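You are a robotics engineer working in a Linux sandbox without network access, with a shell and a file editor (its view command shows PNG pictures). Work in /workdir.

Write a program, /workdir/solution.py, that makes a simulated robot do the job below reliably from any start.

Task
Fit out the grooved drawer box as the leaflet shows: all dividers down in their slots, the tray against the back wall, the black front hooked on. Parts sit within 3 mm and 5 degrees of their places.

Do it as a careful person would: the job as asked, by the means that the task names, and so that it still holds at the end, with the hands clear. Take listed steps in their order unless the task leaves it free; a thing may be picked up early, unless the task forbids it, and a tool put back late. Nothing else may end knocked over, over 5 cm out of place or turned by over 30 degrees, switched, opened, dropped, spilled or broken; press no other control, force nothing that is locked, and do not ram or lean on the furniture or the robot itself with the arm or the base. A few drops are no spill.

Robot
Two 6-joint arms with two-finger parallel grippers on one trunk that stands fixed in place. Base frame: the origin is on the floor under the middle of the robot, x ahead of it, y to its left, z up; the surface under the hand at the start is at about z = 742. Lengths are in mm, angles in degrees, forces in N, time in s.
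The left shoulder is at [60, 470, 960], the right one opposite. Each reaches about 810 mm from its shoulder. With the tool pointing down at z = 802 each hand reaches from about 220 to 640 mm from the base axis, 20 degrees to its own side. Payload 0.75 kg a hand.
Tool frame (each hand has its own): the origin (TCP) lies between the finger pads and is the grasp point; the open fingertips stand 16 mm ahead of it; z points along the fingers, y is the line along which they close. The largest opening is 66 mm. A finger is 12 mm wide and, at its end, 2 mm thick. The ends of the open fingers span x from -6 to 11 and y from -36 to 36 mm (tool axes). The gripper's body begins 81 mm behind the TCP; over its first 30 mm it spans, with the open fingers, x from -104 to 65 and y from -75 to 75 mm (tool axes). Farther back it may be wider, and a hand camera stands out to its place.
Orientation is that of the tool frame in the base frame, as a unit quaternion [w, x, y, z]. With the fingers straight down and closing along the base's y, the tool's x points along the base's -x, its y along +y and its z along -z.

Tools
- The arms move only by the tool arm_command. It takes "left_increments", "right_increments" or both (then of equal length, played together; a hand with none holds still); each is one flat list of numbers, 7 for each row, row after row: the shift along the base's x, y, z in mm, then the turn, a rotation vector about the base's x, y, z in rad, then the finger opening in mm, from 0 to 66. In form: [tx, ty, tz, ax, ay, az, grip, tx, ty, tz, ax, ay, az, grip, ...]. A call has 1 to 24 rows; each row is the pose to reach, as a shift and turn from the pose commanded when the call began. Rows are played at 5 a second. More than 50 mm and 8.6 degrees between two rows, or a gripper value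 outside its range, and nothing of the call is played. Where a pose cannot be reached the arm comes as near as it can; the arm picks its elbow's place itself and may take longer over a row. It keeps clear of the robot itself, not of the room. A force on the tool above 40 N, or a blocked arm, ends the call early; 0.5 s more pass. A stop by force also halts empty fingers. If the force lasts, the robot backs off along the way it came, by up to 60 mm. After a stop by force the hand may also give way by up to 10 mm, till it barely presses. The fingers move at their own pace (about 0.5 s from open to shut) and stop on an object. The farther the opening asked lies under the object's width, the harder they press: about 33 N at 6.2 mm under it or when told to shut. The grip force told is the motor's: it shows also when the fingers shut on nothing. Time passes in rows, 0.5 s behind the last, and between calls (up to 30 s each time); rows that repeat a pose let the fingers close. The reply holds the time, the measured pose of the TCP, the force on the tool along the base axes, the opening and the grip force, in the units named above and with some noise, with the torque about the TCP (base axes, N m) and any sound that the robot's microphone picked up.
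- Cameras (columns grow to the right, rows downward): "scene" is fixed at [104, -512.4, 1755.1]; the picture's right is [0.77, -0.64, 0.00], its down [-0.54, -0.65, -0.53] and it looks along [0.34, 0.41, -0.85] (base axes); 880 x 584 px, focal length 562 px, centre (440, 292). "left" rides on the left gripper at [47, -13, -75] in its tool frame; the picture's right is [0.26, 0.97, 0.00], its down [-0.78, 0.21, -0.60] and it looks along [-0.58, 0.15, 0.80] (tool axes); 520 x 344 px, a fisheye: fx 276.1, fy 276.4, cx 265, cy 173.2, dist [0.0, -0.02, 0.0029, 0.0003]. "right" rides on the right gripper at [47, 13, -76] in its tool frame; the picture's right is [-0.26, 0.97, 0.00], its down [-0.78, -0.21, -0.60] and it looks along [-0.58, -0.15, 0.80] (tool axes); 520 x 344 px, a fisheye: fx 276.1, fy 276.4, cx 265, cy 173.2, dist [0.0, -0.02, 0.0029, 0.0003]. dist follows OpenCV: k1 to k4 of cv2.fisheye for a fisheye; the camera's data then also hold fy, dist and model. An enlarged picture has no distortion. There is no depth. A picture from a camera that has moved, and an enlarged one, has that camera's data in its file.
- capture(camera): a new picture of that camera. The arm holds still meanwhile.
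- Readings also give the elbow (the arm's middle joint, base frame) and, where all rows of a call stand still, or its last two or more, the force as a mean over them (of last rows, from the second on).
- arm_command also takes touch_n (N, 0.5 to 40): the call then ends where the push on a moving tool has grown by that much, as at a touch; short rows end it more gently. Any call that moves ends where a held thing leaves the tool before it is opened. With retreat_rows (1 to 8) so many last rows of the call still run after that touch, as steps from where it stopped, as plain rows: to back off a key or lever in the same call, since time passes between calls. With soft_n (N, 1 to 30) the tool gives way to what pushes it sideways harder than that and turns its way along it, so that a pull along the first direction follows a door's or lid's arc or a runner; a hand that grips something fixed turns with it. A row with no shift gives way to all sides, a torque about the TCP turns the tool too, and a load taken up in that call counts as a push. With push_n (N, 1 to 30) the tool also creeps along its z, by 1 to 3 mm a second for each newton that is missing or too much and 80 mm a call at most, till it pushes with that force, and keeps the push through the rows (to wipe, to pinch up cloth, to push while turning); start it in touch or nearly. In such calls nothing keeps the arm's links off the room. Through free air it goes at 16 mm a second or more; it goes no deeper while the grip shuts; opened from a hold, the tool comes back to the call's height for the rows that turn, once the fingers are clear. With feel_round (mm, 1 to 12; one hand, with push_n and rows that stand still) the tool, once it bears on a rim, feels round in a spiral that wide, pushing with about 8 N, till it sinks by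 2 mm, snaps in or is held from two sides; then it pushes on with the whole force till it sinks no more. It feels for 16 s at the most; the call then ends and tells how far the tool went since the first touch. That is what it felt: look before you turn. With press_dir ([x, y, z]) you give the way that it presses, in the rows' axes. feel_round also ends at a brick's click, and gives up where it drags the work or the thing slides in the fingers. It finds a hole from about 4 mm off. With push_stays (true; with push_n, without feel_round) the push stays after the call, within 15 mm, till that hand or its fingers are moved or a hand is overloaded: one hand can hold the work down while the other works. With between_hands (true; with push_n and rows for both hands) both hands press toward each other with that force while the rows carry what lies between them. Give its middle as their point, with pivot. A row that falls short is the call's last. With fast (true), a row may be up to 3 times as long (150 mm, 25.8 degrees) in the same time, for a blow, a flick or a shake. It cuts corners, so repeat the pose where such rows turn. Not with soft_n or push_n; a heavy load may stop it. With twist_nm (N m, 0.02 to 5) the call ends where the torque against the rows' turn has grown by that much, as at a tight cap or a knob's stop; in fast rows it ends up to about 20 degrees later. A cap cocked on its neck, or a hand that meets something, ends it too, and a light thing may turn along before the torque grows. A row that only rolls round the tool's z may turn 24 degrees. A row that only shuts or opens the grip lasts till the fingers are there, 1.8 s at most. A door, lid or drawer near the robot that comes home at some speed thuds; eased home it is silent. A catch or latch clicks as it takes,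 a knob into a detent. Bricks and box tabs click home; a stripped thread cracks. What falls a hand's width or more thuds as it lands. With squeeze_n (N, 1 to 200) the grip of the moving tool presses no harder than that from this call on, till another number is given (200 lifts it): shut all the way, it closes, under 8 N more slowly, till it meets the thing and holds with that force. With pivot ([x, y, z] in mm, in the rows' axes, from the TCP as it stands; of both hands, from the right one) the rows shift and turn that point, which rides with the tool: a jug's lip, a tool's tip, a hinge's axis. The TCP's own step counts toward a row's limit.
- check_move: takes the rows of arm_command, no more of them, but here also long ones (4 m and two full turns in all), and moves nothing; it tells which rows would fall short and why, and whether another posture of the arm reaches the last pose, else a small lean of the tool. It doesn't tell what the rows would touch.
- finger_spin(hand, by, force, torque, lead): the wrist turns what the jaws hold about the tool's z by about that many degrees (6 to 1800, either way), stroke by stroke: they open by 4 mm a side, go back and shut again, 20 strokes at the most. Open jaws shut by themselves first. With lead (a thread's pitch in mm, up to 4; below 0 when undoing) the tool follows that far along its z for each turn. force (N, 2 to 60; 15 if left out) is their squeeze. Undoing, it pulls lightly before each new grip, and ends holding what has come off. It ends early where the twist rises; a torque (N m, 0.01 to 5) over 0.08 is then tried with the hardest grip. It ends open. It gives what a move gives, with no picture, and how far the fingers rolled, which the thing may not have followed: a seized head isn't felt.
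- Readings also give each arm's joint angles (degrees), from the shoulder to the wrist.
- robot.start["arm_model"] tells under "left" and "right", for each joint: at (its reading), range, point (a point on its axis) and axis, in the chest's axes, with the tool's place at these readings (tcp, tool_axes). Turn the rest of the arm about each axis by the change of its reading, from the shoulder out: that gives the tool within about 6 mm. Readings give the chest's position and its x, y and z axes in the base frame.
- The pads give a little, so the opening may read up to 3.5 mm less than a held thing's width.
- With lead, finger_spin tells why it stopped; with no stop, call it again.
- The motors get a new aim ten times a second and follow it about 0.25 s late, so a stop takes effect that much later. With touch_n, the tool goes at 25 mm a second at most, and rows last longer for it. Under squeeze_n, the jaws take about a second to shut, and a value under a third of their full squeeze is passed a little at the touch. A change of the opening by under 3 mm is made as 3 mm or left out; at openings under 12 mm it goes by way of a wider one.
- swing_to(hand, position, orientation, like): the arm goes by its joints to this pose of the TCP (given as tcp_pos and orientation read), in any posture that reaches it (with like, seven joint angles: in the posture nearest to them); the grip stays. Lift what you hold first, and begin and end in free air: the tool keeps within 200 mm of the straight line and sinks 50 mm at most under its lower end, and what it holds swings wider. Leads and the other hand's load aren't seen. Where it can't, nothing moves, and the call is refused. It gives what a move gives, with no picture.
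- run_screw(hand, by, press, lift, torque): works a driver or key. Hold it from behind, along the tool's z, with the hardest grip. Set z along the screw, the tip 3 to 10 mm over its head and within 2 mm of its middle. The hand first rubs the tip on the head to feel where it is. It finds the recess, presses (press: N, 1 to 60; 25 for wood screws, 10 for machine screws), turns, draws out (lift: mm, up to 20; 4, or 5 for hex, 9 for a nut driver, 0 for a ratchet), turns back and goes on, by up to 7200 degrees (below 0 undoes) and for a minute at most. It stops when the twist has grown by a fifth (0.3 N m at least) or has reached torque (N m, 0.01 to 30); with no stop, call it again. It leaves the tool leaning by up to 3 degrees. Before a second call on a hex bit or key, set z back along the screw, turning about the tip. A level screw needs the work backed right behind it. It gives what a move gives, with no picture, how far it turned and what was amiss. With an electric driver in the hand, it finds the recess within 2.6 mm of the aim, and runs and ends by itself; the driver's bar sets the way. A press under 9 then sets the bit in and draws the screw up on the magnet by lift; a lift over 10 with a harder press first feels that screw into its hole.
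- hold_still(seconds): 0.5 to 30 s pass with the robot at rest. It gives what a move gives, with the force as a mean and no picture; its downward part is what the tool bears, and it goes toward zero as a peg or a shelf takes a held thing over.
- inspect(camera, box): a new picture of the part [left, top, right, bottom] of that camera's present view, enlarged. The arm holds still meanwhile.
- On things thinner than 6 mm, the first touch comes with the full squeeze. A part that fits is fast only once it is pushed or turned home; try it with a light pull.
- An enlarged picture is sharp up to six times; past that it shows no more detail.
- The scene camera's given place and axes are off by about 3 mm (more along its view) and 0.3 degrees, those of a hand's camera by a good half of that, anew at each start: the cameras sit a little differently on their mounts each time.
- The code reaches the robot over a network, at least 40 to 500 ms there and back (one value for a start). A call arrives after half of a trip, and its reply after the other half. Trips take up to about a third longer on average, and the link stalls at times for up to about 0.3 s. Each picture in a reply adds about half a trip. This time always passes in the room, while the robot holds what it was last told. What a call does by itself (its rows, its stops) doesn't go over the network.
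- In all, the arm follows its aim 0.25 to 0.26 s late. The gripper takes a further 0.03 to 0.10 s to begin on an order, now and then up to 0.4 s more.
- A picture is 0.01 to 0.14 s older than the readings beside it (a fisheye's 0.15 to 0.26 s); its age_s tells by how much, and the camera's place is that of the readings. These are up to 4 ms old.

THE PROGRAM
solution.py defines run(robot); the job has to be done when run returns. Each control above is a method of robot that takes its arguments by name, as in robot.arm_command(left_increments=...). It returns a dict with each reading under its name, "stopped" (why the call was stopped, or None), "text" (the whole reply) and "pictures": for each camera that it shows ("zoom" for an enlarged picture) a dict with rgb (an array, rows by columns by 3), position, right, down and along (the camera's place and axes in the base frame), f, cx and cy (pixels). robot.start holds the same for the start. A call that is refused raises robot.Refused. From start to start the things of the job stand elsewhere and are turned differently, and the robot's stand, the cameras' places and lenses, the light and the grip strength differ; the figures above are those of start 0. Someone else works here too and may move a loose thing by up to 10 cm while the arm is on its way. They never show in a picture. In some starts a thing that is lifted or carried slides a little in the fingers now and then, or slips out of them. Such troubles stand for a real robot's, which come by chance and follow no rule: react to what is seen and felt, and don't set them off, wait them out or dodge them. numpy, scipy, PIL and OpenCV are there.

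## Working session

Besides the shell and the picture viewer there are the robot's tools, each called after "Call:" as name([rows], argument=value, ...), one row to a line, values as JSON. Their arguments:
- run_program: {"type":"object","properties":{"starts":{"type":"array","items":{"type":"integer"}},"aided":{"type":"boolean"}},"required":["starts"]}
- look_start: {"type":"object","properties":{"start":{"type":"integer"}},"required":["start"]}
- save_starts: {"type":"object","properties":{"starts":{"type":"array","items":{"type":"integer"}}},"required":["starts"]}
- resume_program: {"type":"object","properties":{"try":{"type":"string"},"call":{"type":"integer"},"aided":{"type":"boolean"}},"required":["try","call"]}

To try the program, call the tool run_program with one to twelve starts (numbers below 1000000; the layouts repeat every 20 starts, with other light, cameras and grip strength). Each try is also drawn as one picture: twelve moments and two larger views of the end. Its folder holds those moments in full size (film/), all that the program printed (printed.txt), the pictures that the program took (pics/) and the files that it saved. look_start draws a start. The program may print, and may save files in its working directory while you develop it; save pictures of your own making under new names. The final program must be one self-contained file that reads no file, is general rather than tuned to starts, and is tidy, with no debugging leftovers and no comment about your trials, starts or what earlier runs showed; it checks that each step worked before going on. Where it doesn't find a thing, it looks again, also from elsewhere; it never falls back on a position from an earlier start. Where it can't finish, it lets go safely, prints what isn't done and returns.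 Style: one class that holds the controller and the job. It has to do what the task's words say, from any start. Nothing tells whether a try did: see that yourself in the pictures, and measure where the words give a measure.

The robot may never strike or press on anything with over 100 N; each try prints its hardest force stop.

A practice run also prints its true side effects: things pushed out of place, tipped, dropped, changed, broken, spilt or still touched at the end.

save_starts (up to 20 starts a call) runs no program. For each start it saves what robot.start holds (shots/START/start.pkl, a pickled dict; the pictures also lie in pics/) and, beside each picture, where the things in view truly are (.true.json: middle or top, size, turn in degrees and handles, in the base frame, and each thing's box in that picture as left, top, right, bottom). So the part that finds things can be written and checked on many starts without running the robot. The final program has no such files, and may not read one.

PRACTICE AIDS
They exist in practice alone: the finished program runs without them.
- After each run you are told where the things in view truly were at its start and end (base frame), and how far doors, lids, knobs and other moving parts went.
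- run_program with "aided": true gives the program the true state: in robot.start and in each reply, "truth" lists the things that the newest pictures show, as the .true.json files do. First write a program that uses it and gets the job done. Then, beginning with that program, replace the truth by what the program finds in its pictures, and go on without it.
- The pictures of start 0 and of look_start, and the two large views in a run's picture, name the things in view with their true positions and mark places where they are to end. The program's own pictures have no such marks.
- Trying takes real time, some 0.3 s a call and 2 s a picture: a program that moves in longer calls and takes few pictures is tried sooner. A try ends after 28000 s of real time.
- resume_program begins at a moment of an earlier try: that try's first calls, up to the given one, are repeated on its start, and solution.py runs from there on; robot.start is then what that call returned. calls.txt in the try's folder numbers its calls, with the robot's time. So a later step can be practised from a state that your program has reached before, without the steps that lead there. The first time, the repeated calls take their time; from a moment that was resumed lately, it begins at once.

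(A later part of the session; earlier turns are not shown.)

```bash
cd /workdir/work; cat src/6_look.py
```

```text
    # ------------------------------------------------------------ looking

    def photograph(self, camera, points):
        """An enlarged view of these points, or None where the camera does not face them."""
        lens = self.lenses[camera]
        M, J = self.locate(camera)
        size = np.array(lens["rgb"].shape[1::-1])
        u = lens_pixels(lens, carry(inverse(M), points))
        margin = 5 + 2 * lens["f"] * np.sqrt(np.trace(J[3:] @ self.cov @ J[3:].T) / 3)
        middle, half = (u.max(0) + u.min(0)) / 2, np.maximum(np.ptp(u, axis=0) / 2 + margin, size / 12)
        low, high = np.clip(middle - half, 0, size), np.clip(middle + half, 0, size)
        if (high - low).min() < 25:
            return None
        hand = camera.split()[0]
        picture = self.robot.inspect(camera=hand, box=[int(v) for v in (*low, *high)])["pictures"]["zoom"]
        return make_view(camera, picture, M)

    def screens(self, camera, without=()):
        """The blocks that may hide something from a camera."""
        return np.concatenate([self.solids(self.things(without), 0.3)] + [
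            self.arm_solids(hand, grow=4, lens=not camera.startswith(hand)) for hand in HANDS])

    def sees(self, camera, eye, points, screens):
        """Which points a camera at this pose has in its frame and not behind these blocks."""
        free = in_frame(self.lenses[camera], carry(inverse(eye), points))
        for some in np.array_split(np.nonzero(free)[0], 1 + free.sum() // 1000):
            free[some] = ~hidden(eye[:3, 3], points[some], screens)
        return free

    def shown(self, view, points, sought=()):
        """Which of a fine grid of points the view shows, free of the arms and of known things."""
        coarse = points[::3, ::3]
        screens = self.screens(view.camera, sought)
        screens[:, :, 4] += 4
        free = (self.sees(view.camera, view.pose, coarse.reshape(-1, 3), screens).reshape(coarse.shape[:2])
                & in_picture(view, pixels(view, coarse), 2))
        return free.repeat(3, 0).repeat(3, 1)[:points.shape[0], :points.shape[1]]

    def visible(self, camera, eye, name, moved=np.eye(4), screens=None):
        """The edge samples of a thing that a camera at this pose would see, were it so moved."""
        members = self.members(name)
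        edges = np.concatenate([carry_edges(self.where(part), self.frames[part].shape.edges)
                                for part in members])
        edges = edges[in_frame(self.lenses[camera], carry(inverse(eye) @ moved, edges[:, :3]))]
        unmoved = carry(inverse(moved), eye[None, :3, 3])[0]
        edges = edges[~hidden(unmoved, edges[:, :3], self.solids(members, -0.15))]
        screens = self.screens(camera, members) if screens is None else screens
        edges = edges[~hidden(eye[:3, 3], carry(moved, edges[:, :3]), screens)]
        across = 0.4 * edge_slopes(unmoved, edges, 0)[:, :3]
        behind = edges[:, :3] + 9 * unit(edges[:, :3] - unmoved)
        crease = np.logical_and(*(hidden(unmoved, behind + side * across, self.solids(members))
                                  for side in (1, -1)))
        edges[crease, 6] *= 0.4
        return edges

    def relation(self, view, name):
        """A thing's pose, and the twist about it that each unknown gives it against the camera."""
        (view.pose, K), (M, J) = self.locate(view.camera), self.locate(name)
        return M, adjoint(shift(*-M[:3, 3])) @ (J - K)

    def sights(self, views, name, moved=np.eye(4)):
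        """The views that would show enough of a thing so moved, each with the edges that it shows."""
        found = []
        for view in views:
            view.pose = self.where(view.camera)
            edges = self.visible(view.camera, view.pose, name, moved)
            edges = edges[in_picture(view, pixels(view, carry(moved, edges[:, :3])), 3)]
            if len(edges) >= 4:
                found.append((view, edges))
        return found if sum(len(edges) for _, edges in found) >= 10 else []

    def match(self, views, name, suspect=None, doubt=None):
        """Where these views show a thing, with some more doubt on a frame; None if too little shows."""
        sights = self.sights(views, name)
        if not sights:
            return None
        M, G = self.relation(sights[0][0], name)
        prior = G @ self.cov @ G.T
        if suspect:
            H = G[:, self.frames[suspect].at]
            prior += H @ self.about_grip(suspect, doubt) @ H.T
        twist = rough_fit(sights, M[:3, 3], prior, self.rng)
        sights = self.sights(views, name, motion(twist, M[:3, 3]))
        return fine_fit(sights, M[:3, 3], prior, twist) if sights else None

    def accept(self, name, found):
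        view = found.views[0]
        M, G = self.relation(view, name)
        seen = inverse(view.pose) @ motion(found.twist, M[:3, 3]) @ M
        for _ in range(3):
            link = self.cov @ G.T
            self.correct(link @ np.linalg.solve(G @ link, difference(view.pose @ seen, M)))
            M, G = self.relation(view, name)
        trust = np.clip((found.score - POOR_FIT) / (SURE_FIT - POOR_FIT), 0.1, 1) ** 3
        for view, information in zip(found.views, trust * np.array(found.information)):
            G = self.relation(view, name)[1]
            link = self.cov @ G.T
            self.cov -= link @ np.linalg.solve(np.eye(6) + information @ G @ link, information) @ link.T
        self.cov = (self.cov + self.cov.T) / 2
        if name in PARTS:
            self.confine(name)
        if self.is_doubtful(name):
            self.weigh_side(found.views, name)

    def weigh_side(self, views, name):
        """Gathers evidence on which way round a nearly symmetric thing stands."""
        M, frame = self.where(name), self.frames[name]
        for sign, moved in (1, np.eye(4)), (-1, M @ HALF_TURN @ inverse(M)):
            for view, edges in self.sights(views, name, moved):
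                frame.side += sign * (edge_offsets(view, carry_edges(moved, edges), 1.2)[1] - 0.4).sum()
        if frame.side < 0:
            self.turn_round(name)

    def fit(self, views, name, in_place=False):
        """Takes in what views show of a thing; gives the fit's score, or 0 if it is hidden.

        A poor fit is tried again, on the thought that the thing has moved or that the arm is misread.
        """
        found = self.match(views, name)
        if found is None:
            return 0
        parent, camera, suspects = self.frames[name].parent, views[0].camera, []
        if parent in HANDS or found.score < SURE_FIT and not in_place:
            suspects.append((name, ALONG if parent in HOLDERS else SLID if parent else MOVED, 0.06))
        if parent is None and found.score < SURE_FIT and camera != "scene":
            suspects.append((camera.split()[0] + " joints", JOINT_ERRORS / 2, 0.12))
        best, blame = found.score, None
        for suspect, doubt, margin in suspects:
            other = self.match(views, name, suspect, doubt)
            if other and other.count > 0.7 * found.count:
                worth = other.score - 0.01 * other.surprise - margin
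                if worth > max(best, POOR_FIT):
                    best, blame = worth, (other, suspect, doubt)
        if blame:
            found = blame[0]
            self.loosen(*blame[1:])
        if found.score > POOR_FIT:
            self.accept(name, found)
        return found.score

    def look(self, cameras, names):
        """Looks at things with these cameras; gives each thing's best score."""
        return self.study([self.photograph(camera, self.outline(names)) for camera in cameras], names)

    def look_closely(self, cameras, names):
        """The same, with pictures of just the ends of the last thing, where they show."""
        M, views = self.where(names[-1]), []
        for camera in cameras:
            seen = carry(inverse(M), self.visible(camera, self.where(camera), names[-1])[:, :3])
            regions = [region for region in end_regions(self.frames[names[-1]].shape)
                       if ((seen[:, 0] > region[0, 0]) & (seen[:, 0] < region[-1, 0])).sum() >= 5]
            if regions and camera == "scene":
                regions = [np.concatenate(regions)]
            views += [self.photograph(camera, carry(M, region)) for region in regions]
        return self.study(views, names)

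    def study(self, views, names):
        """Fits the first thing camera by camera, which places them, and the others in all views at once."""
        self.rest()
        views, best = list(filter(None, views)), 0
        for camera in "scene", "left camera", "right camera":
            some = [view for view in views if view.camera == camera]
            best = max(best, self.fit(some, names[0], in_place=best > SURE_FIT + 0.1))
        return {names[0]: best, **{name: self.fit(views, name) for name in names[1:]}}

    def is_doubtful(self, name):
        frame = self.frames[name]
        return frame.shape.sided and frame.side < 25 and not self.holds_parts(name)

    def holds_parts(self, name):
        return any(frame.parent == name for frame in self.frames.values())

    def outlooks(self, hand, target, distances=(330, 420)):
        """Tool poses, within reach and clear of everything, from which the camera faces a point."""
        mount = inverse(self.frames[hand + " camera"].local)
        tools = np.array([
            shift(*target) @ turn(2, around * DEG) @ turn(1, (180 - lean) * DEG) @ shift(z=-distance)
            @ turn(2, roll * DEG) @ turn(0, -14 * DEG) @ mount
            for around, lean, distance, roll in product(
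                range(0, 360, 30), (12, 26, 38, 50), distances, range(0, 360, 60))])
        q = joints(hand, tools)
        near = np.linalg.norm(wrist_of(tools) - SHOULDER[hand], axis=1) < 585
        tools = tools[near & (q > LOWEST + 0.1).all(1) & (q < HIGHEST - 0.1).all(1)]
        tools = tools[self.rng.permutation(len(tools))[:150]]
        return tools[self.clearance(hand, tools, self.obstacles(hand), 66) > 50] if len(tools) else tools

    def watch(self, hand, name, elsewhere=False):
        """Moves an empty hand to where its camera, with the scene's, tells best how a part sits.

        A held part is to be seen both where it is and down in its seat.
        """
        self.jaws(hand, 66)
        camera, M, host = hand + " camera", self.where(name), PARTS[name].host
        ends = carry(M, PARTS[name].shape.tips) - M[:3, 3]
        lever = np.concatenate([adjoint(shift(*-end))[:3] for end in ends])
        loose = np.linalg.inv(spread(3, 3, 3, 2, 2, 2))
        mount, scene, other = self.frames[camera].local, self.where("scene"), other_hand(hand)
        moves = [(1.0, np.eye(4))]
        if self.held(other) == name:
            moves.append((0.5, self.where(host) @ PARTS[name].seat @ inverse(M)))
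        stages = [(weight, [(thing, moved if thing == name else np.eye(4), np.concatenate([
            self.solids(self.things([thing, name]), 0.3),
            self.arm_solids(other, moved @ self.where(other), 6)])) for thing in (name, host)])
            for weight, moved in moves]

        def information(source, eye, tool, things):
            own = self.arm_solids(hand, tool, 8, lens=source == "scene")
            total = np.zeros((6, 6))
            for thing, moved, screens in things:
                edges = self.visible(source, eye, thing, moved, np.concatenate([screens, own]))
                slopes = edge_slopes(carry(inverse(moved), eye[None, :3, 3])[0], edges, M[:3, 3])
                total += np.linalg.inv((slopes.T * edges[:, 6] * 4) @ slopes + 0.1 * loose)
            return np.linalg.inv(total)

        here, ranked = self.where(hand), []
        earlier = information(camera, here @ mount, here, stages[0][1]) if elsewhere else 0
        tools = list(self.outlooks(hand, M[:3, 3])[:50])
        if not elsewhere and self.clearance(hand, here[None], self.obstacles(hand))[0] > 35:
            tools.append(here)
        for tool in tools:
            away = np.abs(joints(hand, tool) - joints(hand, here)).max()
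            facing = abs(unit((tool @ mount - M)[:3, 3]) @ M[:3, 1])
            cost = 0.1 * away + 0.2 * (away > 0) + 3 * max(0, 1 - facing / 0.35)
            for weight, things in stages:
                known = (loose + information(camera, tool @ mount, tool, things)
                         + 0.6 * information("scene", scene, tool, things) + (weight == 1) * earlier)
                cost += weight * np.log(np.trace(lever @ np.linalg.solve(known, lever.T)))
            if not elsewhere or away > 0.3:
                ranked.append((cost, tool))
        for _, tool in sorted(ranked, key=lambda option: option[0])[:8]:
            if tool is here or self.route(hand, tool)[0] < 10 and self.travel(hand, tool, make_way=False):
                return

    def spot(self, view, name, area, least):
        """Searches what a view shows of some points on the table for a standing thing."""
        low, high = area[:, :2].min(0) - 10, area[:, :2].max(0) + 10
        before = self.where(name)
        sought = [name, *self.members(name), *(self.done if name == "box" else ())]
        view.pose = self.where(view.camera)
        points, rgb = plan_view(view, TABLE, low - 100, high + 100, 6.0)
        free = self.shown(view, points, sought)
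        if free.sum() < 300:
            return False
        view.table = np.median(tones(rgb)[free], 0)
        pieces = [(self.frames[part].shape, inverse(before) @ self.where(part)) for part in self.members(name)]
        others = self.solids(self.things(sought))
        for score, M in sightings(view, pieces, MAT if name == "box" else TABLE, low, high,
                                  lambda points: self.shown(view, points, sought)):
            if M[:2, 0] @ before[:2, 0] < 0:
                M = M @ HALF_TURN
            if (score > 0.8 and gap(M[:3, 3] + [[0, 0, 15]], others)[0] > 22
                    and self.confirm(view.camera, name, M, before[2, 3] < 0, least)):
                return True
        self.add(name, None, before, STANDING)
        return False

    def confirm(self, camera, name, M, either_way, least):
        """Takes a close look at a sighting and keeps it if its score is at least so high."""
        self.add(name, None, M, STANDING)
        view = self.photograph(camera, self.outline([name]))
        fits = []
        for place in (M, M @ HALF_TURN)[:1 + (either_way and name in HOLDERS)] if view else ():
            self.add(name, None, place, STANDING)
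            found = self.match([view], name)
            if found and found.score > least and found.count >= 25:
                fits.append((found, place))
        if fits:
            found, place = max(fits, key=lambda fit: fit[0].score)
            self.add(name, None, place, STANDING)
            self.accept(name, found)
        return bool(fits)

    def scout(self, hands, points, need):
        """Takes an empty hand to where its camera shows most of what is needed; gives that camera."""
        options = []
        for hand in (hand for hand in hands if not self.held(hand)):
            self.jaws(hand, 66)
            camera, things = hand + " camera", self.solids(self.things(), 10)
            for target in points[self.rng.choice(len(points), 3, p=need / need.sum())]:
                tools = self.outlooks(hand, target, (430, 520))
                for tool in tools[tools[:, 2, 3] > 1040][:20]:
                    eye = tool @ self.frames[camera].local
                    free = self.sees(camera, eye, points, np.concatenate(
                        [things, self.arm_solids(hand, tool, 12, lens=False)]))
                    way = unit(eye[:3, 3] - points)
                    options.append((free * need @ (way[:, 2] * (way @ eye[:3, 2])) ** 2, hand, tool))
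        for _, hand, tool in sorted(options, key=lambda option: -option[0])[:8]:
            if self.route(hand, tool)[0] < 10 and self.travel(hand, tool):
                return hand + " camera"
        return "scene"

    def calibrate(self, hand):
        """Learns how far an arm's readings are off, by looking at the box from two places."""
        points, good = self.outline(["box"]), 0
        for _ in range(6):
            view = self.photograph(self.scout([hand], points, np.ones(len(points))), points)
            self.rest()
            if view and self.fit([view], "box", in_place=True) > SURE_FIT:
                good += 1
            else:
                self.look(["scene"], ["box"])
            if good == 2:
                return

    def find(self, *names):
        """Searches for standing things with the scene camera, then with the hands' cameras
        wherever few pictures have reached; first of all near the place where one stood."""
        missing, seen = list(names), np.zeros(len(SEARCH_GRID))
        last = self.where(names[0])[:3, 3]
        for attempt in range(14):
            near = (np.abs(SEARCH_GRID - last).max(1) < 130) | (last[2] < 0) | (attempt > 4)
            points = SEARCH_GRID[near]
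            camera = self.scout(HANDS, points, 0.3 ** seen[near]) if attempt % 5 else "scene"
            sought = [part for name in missing for part in (name, *self.members(name))]
            screens = self.screens(camera, sought)
            screens[:, :, 4] += 12
            free = self.sees(camera, self.where(camera), points, screens)
            seen[near] += free
            view = self.photograph(camera, points[free]) if free.sum() > 10 else None
            missing = [name for name in missing
                       if not (view and self.spot(view, name, points[free], 0.66 - 0.013 * attempt))]
            if not missing:
                return
        raise RuntimeError(f"the {missing[0]} was not found")

    def resting_poses(self, name, last, scatter, count=4000):
        """Random poses in which a part that fell from a pose could have come to rest."""
        form, rng = PARTS[name].shape, self.rng
        floor = cv2.dilate(relief(self.solids(self.things([name]))), np.ones((3, 3)))
        middle = shift(z=form.height / 2)
        points = carry(inverse(middle), form.edges[::1 + len(form.edges) // 150, :3])
        spots = (last @ middle)[:2, 3] + rng.normal(0, scatter, (count, 2)) * rng.random((count, 1))
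        heading = turn(2, np.arctan2(last[1, 0], last[0, 0])
                       + rng.normal(0, scatter / 130, count) * rng.random(count))
        heading[:, :2, 3] = spots
        roll = turn(0, np.where(rng.random(count) < 0.6, rng.integers(-1, 2, count) * np.pi / 2,
                                rng.uniform(-2, 2, count)))
        pitch, height = np.zeros(count), np.full(count, np.inf)
        for step in 0, 15, 15, 10, 7, 5, 3, 2, 1:
            trial = pitch + rng.normal(0, step * DEG, count)
            at = carry(heading @ turn(1, trial) @ roll, points)
            z = (floor[cells_of(at)] - at[..., 2]).max(1)
            pitch, height = np.where(z < height, trial, pitch), np.minimum(z, height)
        heading[:, 2, 3] = height
        return heading @ turn(1, pitch) @ roll @ inverse(middle)

    def seek(self, name):
        """Finds a part that may have fallen: where it was taken from, in its seat, or lying about."""
        plan, frame, last = PARTS[name], self.frames[name], self.where(name)
        form = plan.shape
        upside_down = shift(z=form.height) @ turn(0, np.pi)
        for attempt in range(4):
            self.add(name, None, NOT_FOUND, STANDING)
            poses = self.resting_poses(name, last, 35 + 25 * attempt)
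            area = carry(poses[:60], corners(form.solids[:1])).reshape(-1, 3)
            cameras = {"scene", *(self.scout([hand], area, np.ones(len(area))) for hand in HANDS)}
            views = list(filter(None, [self.photograph(camera, area) for camera in sorted(cameras)]))
            for thing in "box", *(holder for holder in HOLDERS if self.members(holder)):
                self.study(views, [thing])
            others = self.solids(self.things([name]))
            guesses = [(*frame.origin, ALONG if frame.origin[0] else STANDING, 0.05),
                       (plan.host, plan.seat, TOUCHED + PLAY, 0.05)]
            for some in np.array_split(poses, 5):
                local = inverse(self.where("box")) @ likeliest(views, form, some, self.rng)
                guesses += [("box", local, FALLEN, 0), ("box", local @ upside_down, FALLEN, 0)]
            fits = []
            for parent, local, doubt, bonus in guesses:
                self.add(name, parent, local, doubt)
                found, M = self.match(views, name), self.where(name)
                if found and found.score + bonus > SURE_FIT:
                    edges = carry(motion(found.twist, M[:3, 3]) @ M, form.edges[:, :3])
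                    if bonus or np.mean(gap(edges, others) < 1) < 0.4:
                        fits.append(((found.score + bonus - 0.4) * found.count ** 0.3,
                                     found, parent, local, doubt, bonus))
            if fits:
                _, found, parent, local, doubt, bonus = max(fits, key=lambda fit: fit[0])
                self.add(name, parent, local, doubt)
                frame.side, self.fallen = 0.0, not bonus
                self.accept(name, found)
                return
        raise RuntimeError(f"the {name} fell and was not found again")

    def find_leaflet(self):
        """Finds the foot of the standing leaflet and counts it among the fixtures."""
        x, y = self.where("box")[:2, 3]
        low, high = (220, y - 450), (900, y + 450)
        view = self.photograph("scene", np.array(list(product(*zip(low, high), [TABLE]))))
        points, rgb = plan_view(view, TABLE, low, high, 4.0)
        free, tone = self.shown(view, points), tones(rgb)
        light, red, yellow = np.moveaxis(tone - np.median(tone[free & (points[..., 0] < 650)], 0), -1, 0)
        paper = points[largest(free & (light > 0.15) & (red < -0.08) & (yellow < -0.11)
                               & (points[..., 0] > x + 100))]
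        foot = shift(self.outline(["box"])[:, 0].max() + 30, y, TABLE)
        width = -300, 300
        if len(paper) > 300:
            lines = []
            for yaw in np.arange(-20, 21) * DEG:
                local = carry(turn(2, -yaw), paper)
                first = np.percentile(local[:, 0], 0.3)
                lines.append((local[local[:, 0] < first + 10, 1], turn(2, yaw) @ shift(first - 3, 0, TABLE)))
            along, foot = max(lines, key=lambda line: len(line[0]))
            width = min(along.min(), along.max() - 430), max(along.max(), along.min() + 430)
        self.fixtures = np.concatenate([self.fixtures, blocks(
            cuboids([[0, 200, *width, 0, 130], [45, 200, *width, 130, 270]]), foot)])
```

```bash
cd /workdir/work; cat src/7a_plan.py
```

```text
    # ------------------------------------------------------------ planning

    def whim(self):
        """A random addition to a cost, so that a grip that has just failed is not chosen over and over."""
        return self.misses * self.rng.random()

    def options(self, name, hand, ignored=()):
        """The grips, with their costs, that serve both where a part is and in its seat.

        A grip is the tool's pose in the frame of the part, which may first be turned round.
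        """
        form, holder = PARTS[name].shape, self.frames[name].parent
        hold, around, found = form.holds, self.surroundings([name, *ignored]), []
        tools, spot, lean = grips(hold.spots, hold.side, form.height - hold.depth, range(-50, 51, 10))
        usual = (spot / hold.easy) ** 2 + (lean / (30 * DEG)) ** 2 + crowding(seat_room(name, tools))
        for turned in [False] if form.sided else [False, True]:
            M = self.where(name) @ turn(2, np.pi * turned)
            if holder == hand:
                tools = (inverse(M) @ self.where(hand))[None]
                costs = crowding(seat_room(name, tools) + 3) + 2 * turned
            elif holder not in HANDS:
                at = M @ tools
                costs = usual + np.maximum(workable(hand, at), workable(hand, shift(z=50) @ at))
                some = np.isfinite(costs)
                costs[some] += crowding(gap(carry(at[some], hand_points(hold.opening)), around).min(1))
            else:
                break
            found += [Record(cost=cost, grip=tool, turned=turned, hand=hand, start=M @ tool)
                      for cost, tool in zip(costs, tools) if np.isfinite(cost)]
        return found

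    def fitting_cost(self, name, hand, tools):
        """The cost of these grips on a part for putting it into the box where that stands."""
        at = self.where("box") @ seat_in_box(name) @ tools
        room = gap(carry(at, hand_points(40)), self.surroundings([name, "box", *self.done])).min(1)
        above = shift(z=PARTS[name].shape.entry + 15) @ at
        return np.maximum(workable(hand, at), workable(hand, above)) + crowding(room - 6)

    def seat_costs(self, name, boxes):
        """For each pose of the box, the least cost of fitting a part, and the better hand."""
        costs = np.full((2, len(boxes)), np.inf)
        for k, hand in enumerate(HANDS):
            options = self.options(name, hand, ["box", *self.done])
            if options:
                wrists = wrist_of(seat_in_box(name) @ np.array([option.grip for option in options]))
                level = np.float32(carry(boxes, wrists) - SHOULDER[hand])
                rise = level[..., 2] + PARTS[name].shape.entry + 15
                reach = np.hypot(np.hypot(level[..., 0], level[..., 1]), np.maximum(rise, -level[..., 2]))
                cost = stretch_cost(reach + 4) + [option.cost for option in options]
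                if self.frames[name].parent not in ("box", "tray", *HANDS):
                    tips = np.array([option.start @ FINGERTIP for option in options])[:, :3, 3]
                    local = np.float32(carry(np.linalg.inv(boxes), tips))
                    outside = np.linalg.norm(np.maximum(np.abs(local[..., :2]) - (172, 122), 0), axis=-1)
                    below = BOX.height - local[..., 2]
                    cost += np.where(below > 0, crowding(outside - 0.5 * below - 18), 0)
                costs[k] = cost.min(1)
        return costs.min(0), HANDS[costs.min(1).argmin()]

    def choose(self, name):
        """The best hand and grip for a part, with the box where it is; None if there is none."""
        seat, found = self.where("box") @ seat_in_box(name), []
        for hand in HANDS:
            options = self.options(name, hand)
            costs = self.fitting_cost(name, hand, np.array([option.grip for option in options]).reshape(-1, 4, 4))
            for option, cost in zip(options, costs):
                roll = (joints(hand, seat @ option.grip) - joints(hand, option.start))[5]
                option.cost += cost + 0.1 * roll ** 2 + self.whim()
            found += options
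        best = min(found, key=lambda option: option.cost, default=None)
        return best if best and np.isfinite(best.cost) else None

    def onward_cost(self, name, hand, tools):
        """The cost of fitting a part with these grips, or else of the further handover that they need."""
        form = PARTS[name].shape
        turns = [tools] if form.sided else [tools, HALF_TURN @ tools]
        direct = np.min([crowding(seat_room(name, some)) + self.fitting_cost(name, hand, some) for some in turns], 0)
        off_top = np.linalg.norm((tools @ FINGERTIP)[:, :3, 3] - form.height * UP, axis=1)
        return np.minimum(direct, 8 - np.minimum(off_top, 50) / 25)

    def any_grip(self, name):
        """The best hand and pinch of whatever kind for a part as it lies."""
        M, form, around, found = self.where(name), PARTS[name].shape, self.surroundings([name]), []
        for pinch, hand in product(pinches(form, (0, -25, 25)), HANDS):
            at, way = M @ pinch.grips, M[:3, :3] @ pinch.way
            costs = (pinch.costs + 3 * (1 - way[2])
                     + np.maximum(workable(hand, at), workable(hand, shift(*45 * way) @ at)))
            some = np.nonzero(np.isfinite(costs))[0] if way[2] > 0.2 else []
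            if len(some):
                room = np.min([gap(carry(shift(*back * way) @ at[some], hand_points(opening)), around).min(1)
                               for back, opening in ((3, pinch.thickness + 6), (3, pinch.opening),
                                                     (20, pinch.opening), (40, pinch.opening))], 0)
                costs = costs[some] + crowding(room + 1) + 0.5 * self.onward_cost(name, hand, pinch.true[some])
                found += [Record(cost=cost + self.whim(), hand=hand, hold=pinch, grip=pinch.grips[k],
                                 true=pinch.true[k]) for k, cost in zip(some, costs) if np.isfinite(cost)]
        if not found:
            raise RuntimeError(f"no hand can get at the {name} where it lies")
        return min(found, key=lambda option: option.cost)

    def meeting(self, name, giver):
        """A pose in the air for a held part, and the pinch with which the other hand takes it there."""
        taker, form = other_hand(giver), PARTS[name].shape
        held = inverse(self.frames[name].local)
        taken = np.concatenate([blocks(solids, held) for solids in (GRIPPER, LENS, finger_solids(66))])
        poses = np.array([shift(x, y, 990) @ turn(2, yaw * DEG) @ turn(0, roll * DEG) @ turn(1, pitch * DEG)
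                          @ shift(z=-form.height / 2) for x, y, yaw, roll, pitch in product(
                              (330, 400), (-60, 60), range(0, 360, 30), range(0, 360, 45), (-40, 0, 40))])
        giving = workable(giver, poses @ held) + 2 * (1 + (poses @ held)[:, 2, 2]) ** 2
        poses, giving, options, found = poses[np.isfinite(giving)], giving[np.isfinite(giving)], [], []
        for pinch in pinches(form):
            room = gap(carry(pinch.grips, hand_points(pinch.opening)), taken).min(1)
            costs = pinch.costs + crowding(room / 2) + self.onward_cost(name, taker, pinch.grips)
            options += [(cost + self.whim(), pinch, grip) for cost, grip in zip(costs, pinch.grips)]
        for cost, pinch, grip in sorted(options, key=lambda option: option[0])[:40]:
            at = poses @ grip
            costs = (cost + giving + 2 * (1 + at[:, 2, 2]) ** 2
                     + np.maximum(workable(taker, at), workable(taker, poses @ shift(*95 * pinch.way) @ grip)))
            found += [(costs[k], poses[k], pinch, grip) for k in np.argsort(costs)[:8] if np.isfinite(costs[k])]
        for _, M, pinch, grip in sorted(found, key=lambda option: option[0]):
            if (self.clearance(giver, (M @ held)[None], self.surroundings([name]))[0] > 25
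                    and self.clearance(taker, (M @ grip)[None], np.concatenate([
                        self.surroundings([name]), self.arm_solids(giver, M @ held)]), pinch.opening)[0] > 5):
                return M, pinch, grip
        raise RuntimeError(f"the {name} cannot be passed to the other hand")

    def floor_room(self, boxes, outline):
        """For each pose of the box, the gap from an outline on it to what else is on the table."""
        free = np.uint8(relief(self.surroundings(["box", *self.done])) == TABLE)
        distance = 2 * (cv2.distanceTransform(free, cv2.DIST_L2, 5)
                        - cv2.distanceTransform(1 - free, cv2.DIST_L2, 5))
        return np.concatenate([distance[cells_of(carry(some, outline))].min(1)
                               for some in np.array_split(boxes, 20)])

    def box_route(self, names, must_move=False):
        """Poses along which to slide the box for the coming parts; none if it stands well."""
        size = 25, 33, 72
        cells = np.indices(size).reshape(3, -1).T
        start = np.ravel_multi_index((12, 16, 0), size)
        M = self.where("box")
        boxes = turn(2, np.arctan2(M[1, 0], M[0, 0]) + cells[:, 2] * 5 * DEG)
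        boxes[:, :3, 3] = np.c_[M[:2, 3] + (cells[:, :2] - (12, 16)) * 12.0, np.full(len(cells), MAT)]
        room = self.floor_room(boxes, ring((-172, 172), (-122, 122)))
        room = np.minimum(room, boxes[:, 0, 3] - self.nearest)
        free = room >= min(4, room[start])
        toll = 1 + (np.maximum(22 - room, 0) / 8) ** 2
        ways = []
        for step in list(product((-1, 0, 1), repeat=3))[14:]:
            to = np.ravel_multi_index((cells + step).T, size, mode=("clip", "clip", "wrap"))
            at = np.nonzero(free & free[to])[0]
            ways.append((0.05 * np.linalg.norm(step) * (toll[at] + toll[to[at]]) / 2, at, to[at]))
        weight, at, to = map(np.concatenate, zip(*ways))
        graph = coo_matrix((weight, (at, to)), shape=(len(cells),) * 2)
        effort, previous = dijkstra(graph, directed=False, indices=start, return_predecessors=True)
        ends = np.nonzero(np.isfinite(effort) & (cells[:, 2] % 2 == 0) & (cells[:, :2].sum(1) % 2 == 0))[0]
        total = effort[ends] + WORTH_A_MOVE * (ends != start) + 0.2 * toll[ends]
        total[must_move & (effort[ends] < 0.2)] = np.inf
        weight, first = 1.0, None
        for name in names:
            cost, hand = self.seat_costs(name, boxes[ends])
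            if name == "front":
                cost += crowding(self.floor_room(boxes[ends], ring((-215, -172), (-135, 135))) / 2)
            weight = 0.1 if first not in (None, hand) else weight
            total += weight * np.minimum(cost, 7) if first else cost
            first, weight = first or hand, min(weight, 0.6)
        if not np.isfinite(total.min()):
            raise RuntimeError(f"the box has no place where the {names[0]} can be put in")
        path = [ends[total.argmin()]]
        while path[-1] != start:
            path.append(previous[path[-1]])
        path = boxes[path[::-1]]
        smooth = [between(b, between(a, c, 0.5), 0.5) for a, b, c in zip(path, path[1:], path[2:])]
        return [path[0], *smooth, path[-1]] if len(path) > 1 else []

    def wall_grips(self, hand, path):
        """Pinches on the box's walls, with how many poses of a path each can follow and its cost."""
        tools, lean = [], []
        for quarter in range(4):
            spots, side = (range(-135, 136, 45), -116) if quarter % 2 == 0 else (range(-80, 81, 40), -166)
            some = grips(spots, side, 65, (-40, -20, 0, 20, 40))
            tools.extend(turn(2, quarter * np.pi / 2) @ some[0])
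            lean.extend(some[2])
        points = hand_points(BOX.holds.opening)
        inside = self.solids(["box", *self.done])
        shut = hand_points(16)
        around = self.surroundings(["box", *self.done])
        found = []
        for tool, angle in zip(tools, lean):
            along = np.array(path) @ tool
            cost = workable(hand, along)
            cost[1:][np.abs(np.diff(joints(hand, along)[:, 5])) > 1] = np.inf
            if (np.isfinite(cost[1] + workable(hand, shift(z=35) @ along[0]))
                    and gap(carry(along[0], points), inside).min() > 5
                    and gap(carry(along[0], shut), inside).min() > 0):
                cost[gap(carry(along, points), around).min(1) < 10] = np.inf
                count = np.argmin(np.r_[np.isfinite(cost), False])
                if count > 1:
                    found.append(Record(grip=tool, count=count, hand=hand,
                                        cost=0.5 * cost[:count].max() + (angle / (35 * DEG)) ** 2 + self.whim()))
        return found

    def drag_grips(self, path):
        """The pinches, one for each hand if that can be, that take the box farthest along a path."""
        left, right = ([] if self.held(hand) else self.wall_grips(hand, path) for hand in HANDS)
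        pairs = []
        for a, b in product(left, right):
            apart = np.linalg.norm((a.grip - b.grip)[:2, 3])
            if apart > 150:
                count = min(a.count, b.count)
                pairs.append((a.cost + b.cost + 250 / apart + 2 * (count < len(path)) - 0.5 * count, count, a, b))
        for _, count, a, b in sorted(pairs, key=lambda pair: pair[0])[:200]:
            if all(self.clearance("left", (M @ a.grip)[None], self.arm_solids("right", M @ b.grip))[0] > 35
                   for M in (path[0], path[count // 2], path[count - 1])):
                return count, [a, b]
        if not left + right:
            raise RuntimeError("no hand can take hold of the box")
        best = min(left + right, key=lambda one: one.cost - 0.5 * min(one.count, 6))
        return min(best.count, 6), [best]
```

```bash
cd /workdir/work; cat src/7b_job.py src/8_end.py
```

```text
    # ------------------------------------------------------------ taking hold

    def supports(self, name):
        """What a thing stands in, from the table up, and the thing itself."""
        parent = self.frames[name].parent
        return [name] if parent in (None, *HANDS) else [*self.supports(parent), name]

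    def has_stayed(self, name, before, limit):
        change = difference(self.where(name), before)
        return np.linalg.norm(change[:3]) < limit and np.linalg.norm(change[3:]) < limit / 150

    def approach(self, hand, name, grip, hold, make_way=True):
        """Brings the open hand before a grip and looks; tells whether the thing is where it was."""
        before, names = self.where(name), self.supports(name)
        self.jaws(hand, 66)
        back = shift(*95 * (before[:3, :3] @ hold.way - UP)) @ before @ grip
        if not self.travel(hand, raised(hand, back, 95, 594), make_way):
            return False
        if self.look(["scene", hand + " camera"], names)[names[0]] < POOR_FIT:
            if self.frames[names[0]].parent is None:
                self.find(names[0])
            return False
        return self.has_stayed(name, before, 15)

    def take(self, hand, name, grip, hold):
        """Brings the fingers astride a wall and shuts them; tells whether they hold it."""
        before = self.where(name)
        way = before[:3, :3] @ hold.way
        lift = shift(*(hold.depth + 12) * way)
        self.jaws(hand, hold.opening)
        self.glide(hand, lift @ before @ grip, 15)
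        self.look([hand + " camera"], self.supports(name))
        if self.has_stayed(name, before, 10):
            goal = self.where(name) @ grip
            self.settle(hand, lift @ goal, 2.0)
            self.glide(hand, goal, 6, learn=False)
            if abs(difference(self.where(hand), goal)[:3] @ way) < 7:
                self.settle(hand, goal, 1.2, tries=2)
            if (abs(difference(self.where(hand), goal)[:3] @ way) < 4
                    and -3.5 < self.jaws(hand, 0) - hold.thickness < 3):
                return True
            self.misses += 1
        self.withdraw(hand, hold.opening, 45 * way)
        return False

    def grasp(self, hand, name, grip, hold, true=None):
        """Takes hold of a part, which goes with the hand from then on and comes to lie true in it."""
        if not (self.approach(hand, name, grip, hold) and self.take(hand, name, grip, hold)):
            return False
        frame, true = self.frames[name], grip if true is None else true
        if frame.parent not in HANDS and not self.fallen:
            frame.origin = frame.parent, frame.local
        off = (inverse(self.where(name) @ grip) @ self.where(hand))[:3, 3] * [1, 0, 1]
        self.add(name, hand, inverse(true @ shift(*off)), np.zeros((6, 6)))
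        self.loosen(name, GRIPPED * (4 if self.fallen else 1))
        return True

    def withdraw(self, hand, opening, way):
        self.jaws(hand, opening)
        self.glide(hand, shift(*way) @ self.where(hand), 10, learn=False)

    def drag(self, path):
        """Slides the box along as much of a path as one hold on its walls allows."""
        count, pinches = self.drag_grips(path)
        hands = [pinch.hand for pinch in pinches]
        if not all(self.approach(pinch.hand, "box", pinch.grip, BOX.holds, pinch is pinches[0])
                   for pinch in pinches):
            return
        if all(self.take(pinch.hand, "box", pinch.grip, BOX.holds) for pinch in pinches):
            grip = {hand: inverse(self.where("box")) @ self.where(hand) for hand in hands}
            path = [self.where("box"), *path[1:count]]
            poses = np.array([between(a, b, share) for a, b in zip(path, path[1:]) for share in (0.5, 1)])
            self.follow({hand: self.aim(hand, shift(z=-1) @ poses @ grip[hand]) for hand in hands}, learn=False)
            M = between(*[self.where(hand) @ inverse(grip[hand]) for hand in (hands[0], hands[-1])], 0.5)
            self.add("box", None, shift(*M[:2, 3], MAT) @ turn(2, np.arctan2(M[1, 0], M[0, 0])), STANDING)
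        holding = [hand for hand in hands if self.arms[hand].grip == 0]
        for hand in holding:
            self.jaws(hand, BOX.holds.opening)
        for hand in holding:
            self.withdraw(hand, BOX.holds.opening, 60 * UP)
        self.jaws(hands[0], 66)
        if self.look(["scene", hands[0] + " camera"], ["box"])["box"] < POOR_FIT:
            self.find("box")

    def shift_box(self, name):
        """Slides the box till this part, and the next ones if possible, can be put in."""
        coming = [name] + [part for part in PARTS if part != name and part not in self.done]
        for attempt in range(7):
            reachable = self.choose(name) is not None
            path = self.box_route(coming, must_move=not reachable)
            if not path or reachable and attempt > 2:
                return
            self.drag(path)

    def pick(self, name):
        """Takes hold of a part and lifts it; gives the hand, or None if that failed."""
        option = self.choose(name)
        if option:
            if option.turned:
                self.turn_round(name)
            taken = self.grasp(option.hand, name, option.grip, PARTS[name].shape.holds)
        elif self.fallen:
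            option = self.any_grip(name)
            taken = self.grasp(option.hand, name, option.grip, option.hold, option.true)
        if not option or not taken:
            return None
        if self.fallen or np.abs(self.ends(name)[:, :2]).max() > 25:
            self.glide(option.hand, shift(z=60) @ self.where(option.hand))
        return option.hand

    def hand_over(self, name, giver):
        """Passes a held part to the other hand; gives the hand that holds it afterwards."""
        taker = other_hand(giver)
        self.travel(giver, self.meeting(name, giver)[0] @ inverse(self.frames[name].local))
        self.oversee(name, giver)
        M, pinch, grip = self.meeting(name, giver)
        self.travel(giver, M @ inverse(self.frames[name].local))
        opening = min(self.arms[giver].opening + STRADDLE, 66)
        if not self.grasp(taker, name, grip, pinch):
            return giver
        self.withdraw(giver, opening, -70 * self.where(giver)[:3, 2])
        return taker

    def regrip(self, name, hand):
        """Passes a held part from hand to hand, or slides the box, till the part can be put in."""
        for _ in range(6):
            option = self.choose(name)
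            if option:
                if option.turned:
                    self.turn_round(name)
                return hand
            if self.options(name, hand) and not self.fallen:
                self.park(hand)
                self.shift_box(name)
            else:
                hand = self.hand_over(name, hand)
        raise RuntimeError(f"the {name} cannot be held so that it goes in")

    # ------------------------------------------------------------ fitting

    def offsets(self, name, points):
        """How far points of a part are from their seats: along, across and above."""
        plan = PARTS[name]
        return carry(inverse(self.where(plan.host) @ plan.seat) @ self.where(name), points) - points

    def ends(self, name):
        return self.offsets(name, PARTS[name].shape.tips)

    def levers(self, name, points):
        """How much each unknown adds to these offsets."""
        (M, J), K = self.locate(name), self.locate(PARTS[name].host)[1]
        return np.concatenate([(adjoint(inverse(M @ shift(*point))) @ (J - K))[:3] for point in points])

    def confine(self, name):
        """A divider that is well down in its slots is off by no more than their play."""
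        form, off = PARTS[name].shape, self.ends(name)
        top = off[:, 2].max()
        if top > form.snug or np.abs(off[:, :2]).max() > 8:
            return
        points = np.array([*form.tips, min(form.entry - top, form.height) * UP])
        G, bound = self.levers(name, points), np.zeros(9, bool)
        for _ in range(3):
            off = self.offsets(name, points)
            excess = (off - np.clip(off, *SLOT_LIMITS)).ravel()
            bound |= excess != 0
            link = self.cov @ G[bound].T
            self.correct(-link @ np.linalg.solve(G[bound] @ link + 0.01 * np.eye(bound.sum()), excess[bound]))
        for row, play in zip(G, np.tile(SLOT_LIMITS[1], 3)):
            link = self.cov @ row
            self.cov -= np.outer(link, link) * max(row @ link - (0.7 * play) ** 2, 0) / (row @ link) ** 2

    def is_seated(self, name):
        off = self.ends(name)
        return off[:, 2].max() < 2 and np.linalg.norm(off.mean(0)) < 2.4 and (name != "tray" or off[:, 1].min() > -1.3)

    def blur(self, name):
        """How unsure the offsets of a part's tips are."""
        G = self.levers(name, PARTS[name].shape.tips)
        return np.sqrt(np.diag(G @ self.cov @ G.T).max())

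    def observe(self, name, hand, touched=False):
        """Looks closely at a part and at what it goes into, and tells whether both were made out.

        A touch may have shifted either.
        """
        names = [*self.supports(PARTS[name].host), name]
        cameras = [other_hand(hand) + " camera", "scene"]
        self.loosen(name, TOUCHED if touched else CARRIED)
        for host in names[:-1] if touched else ():
            self.loosen(host, NUDGED)
        scores = self.look_closely(cameras, names)
        if scores["box"] < SURE_FIT or scores[name] < POOR_FIT:
            scores = self.look(cameras, names)
        if scores["box"] < POOR_FIT:
            self.find("box")
        return min(scores["box"], scores[name]) > POOR_FIT

    def oversee(self, name, hand, elsewhere=False):
        """Has the free hand take up a good viewpoint and look; tries others if the part is not made out."""
        for attempt in range(3):
            self.watch(other_hand(hand), name, elsewhere or attempt > 0)
            self.look([other_hand(hand) + " camera"], ["box", name])
            if self.observe(name, hand):
                return True
        return False

    def carrying(self, name, height, aside=(0.0, 0.0)):
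        """The tool's pose that puts a held part so far above and beside its seat."""
        plan = PARTS[name]
        return self.where(plan.host) @ plan.seat @ shift(*aside, height) @ inverse(self.frames[name].local)

    def hover(self, name, hand, aside):
        """Brings a held part level and close over the rim, by sight."""
        rim = PARTS[name].shape.entry
        for attempt in range(6):
            off = self.ends(name) - [*aside, rim]
            low = off[:, 2].min()
            if low > 2 and np.abs(off[:, :2]).max() < 2.5 + attempt / 2 and off[:, 2].max() < 14:
                return
            if low < 2:
                self.glide(hand, shift(z=11 - low) @ self.where(hand), 5)
            self.glide(hand, self.carrying(name, rim + 10, aside))
            self.observe(name, hand, touched=low < 2)

    def pass_level(self, name, hand, level, aside):
        """Runs up to a height till the readings show the part true over its slots, then goes on down."""
        def path(heights):
            return {hand: self.aim(hand, np.array([self.carrying(name, level + h, aside) for h in heights]))}

        for attempt in range(10):
            self.arms[hand].onward = None
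            if not self.follow(path([9, 12, 12, 9, 6.5, 4]), pause=False):
                return
            miss = np.abs(self.ends(name)[:, :2] - aside).max(0)
            if (miss < np.multiply((0.4, 0.8), 1 + attempt / 8)).all():
                break
        self.follow(path([1.5, -1, -3.5, -6, -8]), learn=False)

    def lower(self, name, hand, aside):
        """Takes a held part down to its seat, step by step.

        An end that lags rubs or rests on something: the part is then levelled, led a little farther
        from that end's wall, and run up to that height again.
        """
        rim, lean, setbacks, before = PARTS[name].shape.entry, 0.0, 0, np.inf
        while setbacks < 8:
            heights = self.ends(name)[:, 2]
            top, lag = heights.max(), heights[1] - heights[0]
            if top < min(2 + 0.5 * setbacks, 3.5):
                return True
            if top < min(rim - 3, before - 2) and abs(lag) < 3.5:
                step = 7 if top > rim - 7 else 16
                self.glide(hand, self.carrying(name, top - step if top > step + 3 else -2, (lean, aside)),
                           3, learn=False)
            else:
                if top < rim + 2:
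                    setbacks += 1
                    lean = (np.clip(lean - 0.4 * np.sign(lag), -1.2, 1.2) if abs(lag) > 2
                            else (0, 0, 0.5, -0.5)[setbacks % 4])
                    self.glide(hand, self.carrying(name, top + 2, (lean, aside)), 3, learn=False)
                    if top > rim - 6 or setbacks % 2 == 0:
                        self.oversee(name, hand, elsewhere=True)
                        top = self.ends(name)[:, 2].max()
                        self.glide(hand, self.carrying(name, top, (lean, aside)), 3, learn=False)
                elif np.isfinite(before):
                    setbacks += 1
                if top > rim - 6:
                    top = rim
                    self.hover(name, hand, (lean, aside))
                self.pass_level(name, hand, top, (lean, aside))
            before = top
            self.observe(name, hand, touched=True)
            if self.blur(name) > 1.4:
                self.oversee(name, hand, elsewhere=True)
        return False

    def insert(self, name, hand):
        """Carries a part over its seat, unless it is there, puts it in and lets go."""
        plan = PARTS[name]
        form = plan.shape
        aside = -5.0 if name == "tray" else 0.0
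        if np.abs(self.ends(name)[:, :2]).max() > 25 or self.ends(name)[:, 2].max() > form.entry + 40:
            self.travel(hand, self.carrying(name, form.entry + 30, (0, -12 if name == "front" else aside)))
        if not self.oversee(name, hand):
            raise RuntimeError(f"the {name} cannot be made out in the hand")
        if self.ends(name)[:, 2].min() > form.entry:
            self.hover(name, hand, (0, aside))
            if self.blur(name) > 0.7:
                self.oversee(name, hand, elsewhere=True)
        if not self.lower(name, hand, aside) and self.ends(name)[:, 2].max() > form.entry - 8:
            return
        if name == "tray":
            self.glide(hand, self.carrying(name, 0, (0, 3)), 3, learn=False)
            self.observe(name, hand, touched=True)
        self.attach(name, plan.host)
        self.withdraw(hand, form.holds.thickness + LET_GO, 70 * UP)
        if not (self.observe(name, hand, touched=True) and self.is_seated(name)):
            self.oversee(name, hand, elsewhere=True)

    def place(self, name):
        """Fetches a part and fits it, till it is seen to sit in its place."""
        self.misses, self.fallen = 0, False
        for attempt in range(12):
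            try:
                hand = self.frames[name].parent
                if hand not in HANDS:
                    if self.misses and attempt % 2 == 0:
                        self.seek(name)
                    if not self.fallen:
                        self.shift_box(name)
                    hand = self.pick(name)
                if hand:
                    self.insert(name, self.regrip(name, hand))
            except InterruptedError as slip:
                print(f"The {name} slipped out of the fingers.")
                self.withdraw(*slip.args, PARTS[name].shape.holds.thickness + LET_GO, 70 * UP)
                self.seek(name)
            if self.frames[name].parent == PARTS[name].host and self.is_seated(name):
                self.done.append(name)
                return
        raise RuntimeError(f"the {name} did not go in")


    # ------------------------------------------------------------ the job

    def survey(self):
        for hand in HANDS:
            self.park(hand)
        self.find("box")
        for hand in HANDS:
            self.calibrate(hand)
            self.park(hand)
        self.find("divider rack", "front holder", "tray", "small holder")
        self.find_leaflet()
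        self.nearest = self.where("box")[0, 3] - MAT_ROOM

    def review(self):
        """Looks once more at the parts that can still be reached, and refits any that has shifted."""
        for name in "tray", "front":
            self.oversee(name, "right")
            if not self.is_seated(name):
                self.done.remove(name)
                self.place(name)

    def put_back(self, hand):
        """Sets a held part down where it came from, or else on whatever is below it, and lets go."""
        name = self.held(hand)
        frame = self.frames[name]
        home = self.where(frame.origin[0]) @ frame.origin[1] @ inverse(frame.local)
        if not (np.isfinite(workable(hand, home)) and self.travel(hand, shift(z=45) @ home)):
            points = carry(self.where(name), frame.shape.edges[:, :3])
            floor = relief(self.surroundings([name]))[cells_of(points)]
            home = shift(z=(floor - points[:, 2]).max()) @ self.where(hand)
        self.glide(hand, home, 4, learn=False)
        self.attach(name, None)
        self.withdraw(hand, min(self.arms[hand].opening + LET_GO, 66), 70 * UP)

    def work(self):
        try:
            self.survey()
            for name in PARTS:
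                self.place(name)
            self.review()
        except (RuntimeError, self.robot.Refused) as trouble:
            print(f"Stopped: {trouble}.")
        for hand in filter(self.held, HANDS):
            with suppress(InterruptedError, self.robot.Refused):
                self.put_back(hand)
        for hand in HANDS:
            with suppress(InterruptedError, self.robot.Refused):
                self.park(hand)
        missing = [name for name in PARTS if name not in self.done]
        print("Not fitted: " + ", ".join(missing) if missing else "All parts are fitted.")


def run(robot):
    DrawerFitter(robot).work()
```

```bash
cd /workdir/runs; for d in 026_*; do echo == $d; cat $d/printed.txt | tail -5; wc -l $d/calls.txt; tail -1 $d/calls.txt | cut -c1-200; done; ls 026_start142; du -sh /workdir/runs; df -h /workdir
```

```text
== 026_start141
All parts are fitted.
778 026_start141/calls.txt
778 1489.2 s arm_command
== 026_start142
The front slipped out of the fingers.
All parts are fitted.
860 026_start142/calls.txt
860 1513.8 s arm_command
== 026_start143
All parts are fitted.
905 026_start143/calls.txt
905 1678.8 s arm_command
== 026_start144
All parts are fitted.
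785 026_start144/calls.txt
785 1508.8 s arm_command
== 026_start145
All parts are fitted.
775 026_start145/calls.txt
775 1608.7 s arm_command
== 026_start156
All parts are fitted.
734 026_start156/calls.txt
734 1325.8 s arm_command
__pycache__
calls.pkl
calls.txt
film
film.png
fits
log.txt
main.py
pics
printed.txt
solution.py
7.3G	/workdir/runs
Filesystem      Size  Used Avail Use% Mounted on
/dev/vda        252G  8.8G   73G  11% /
```

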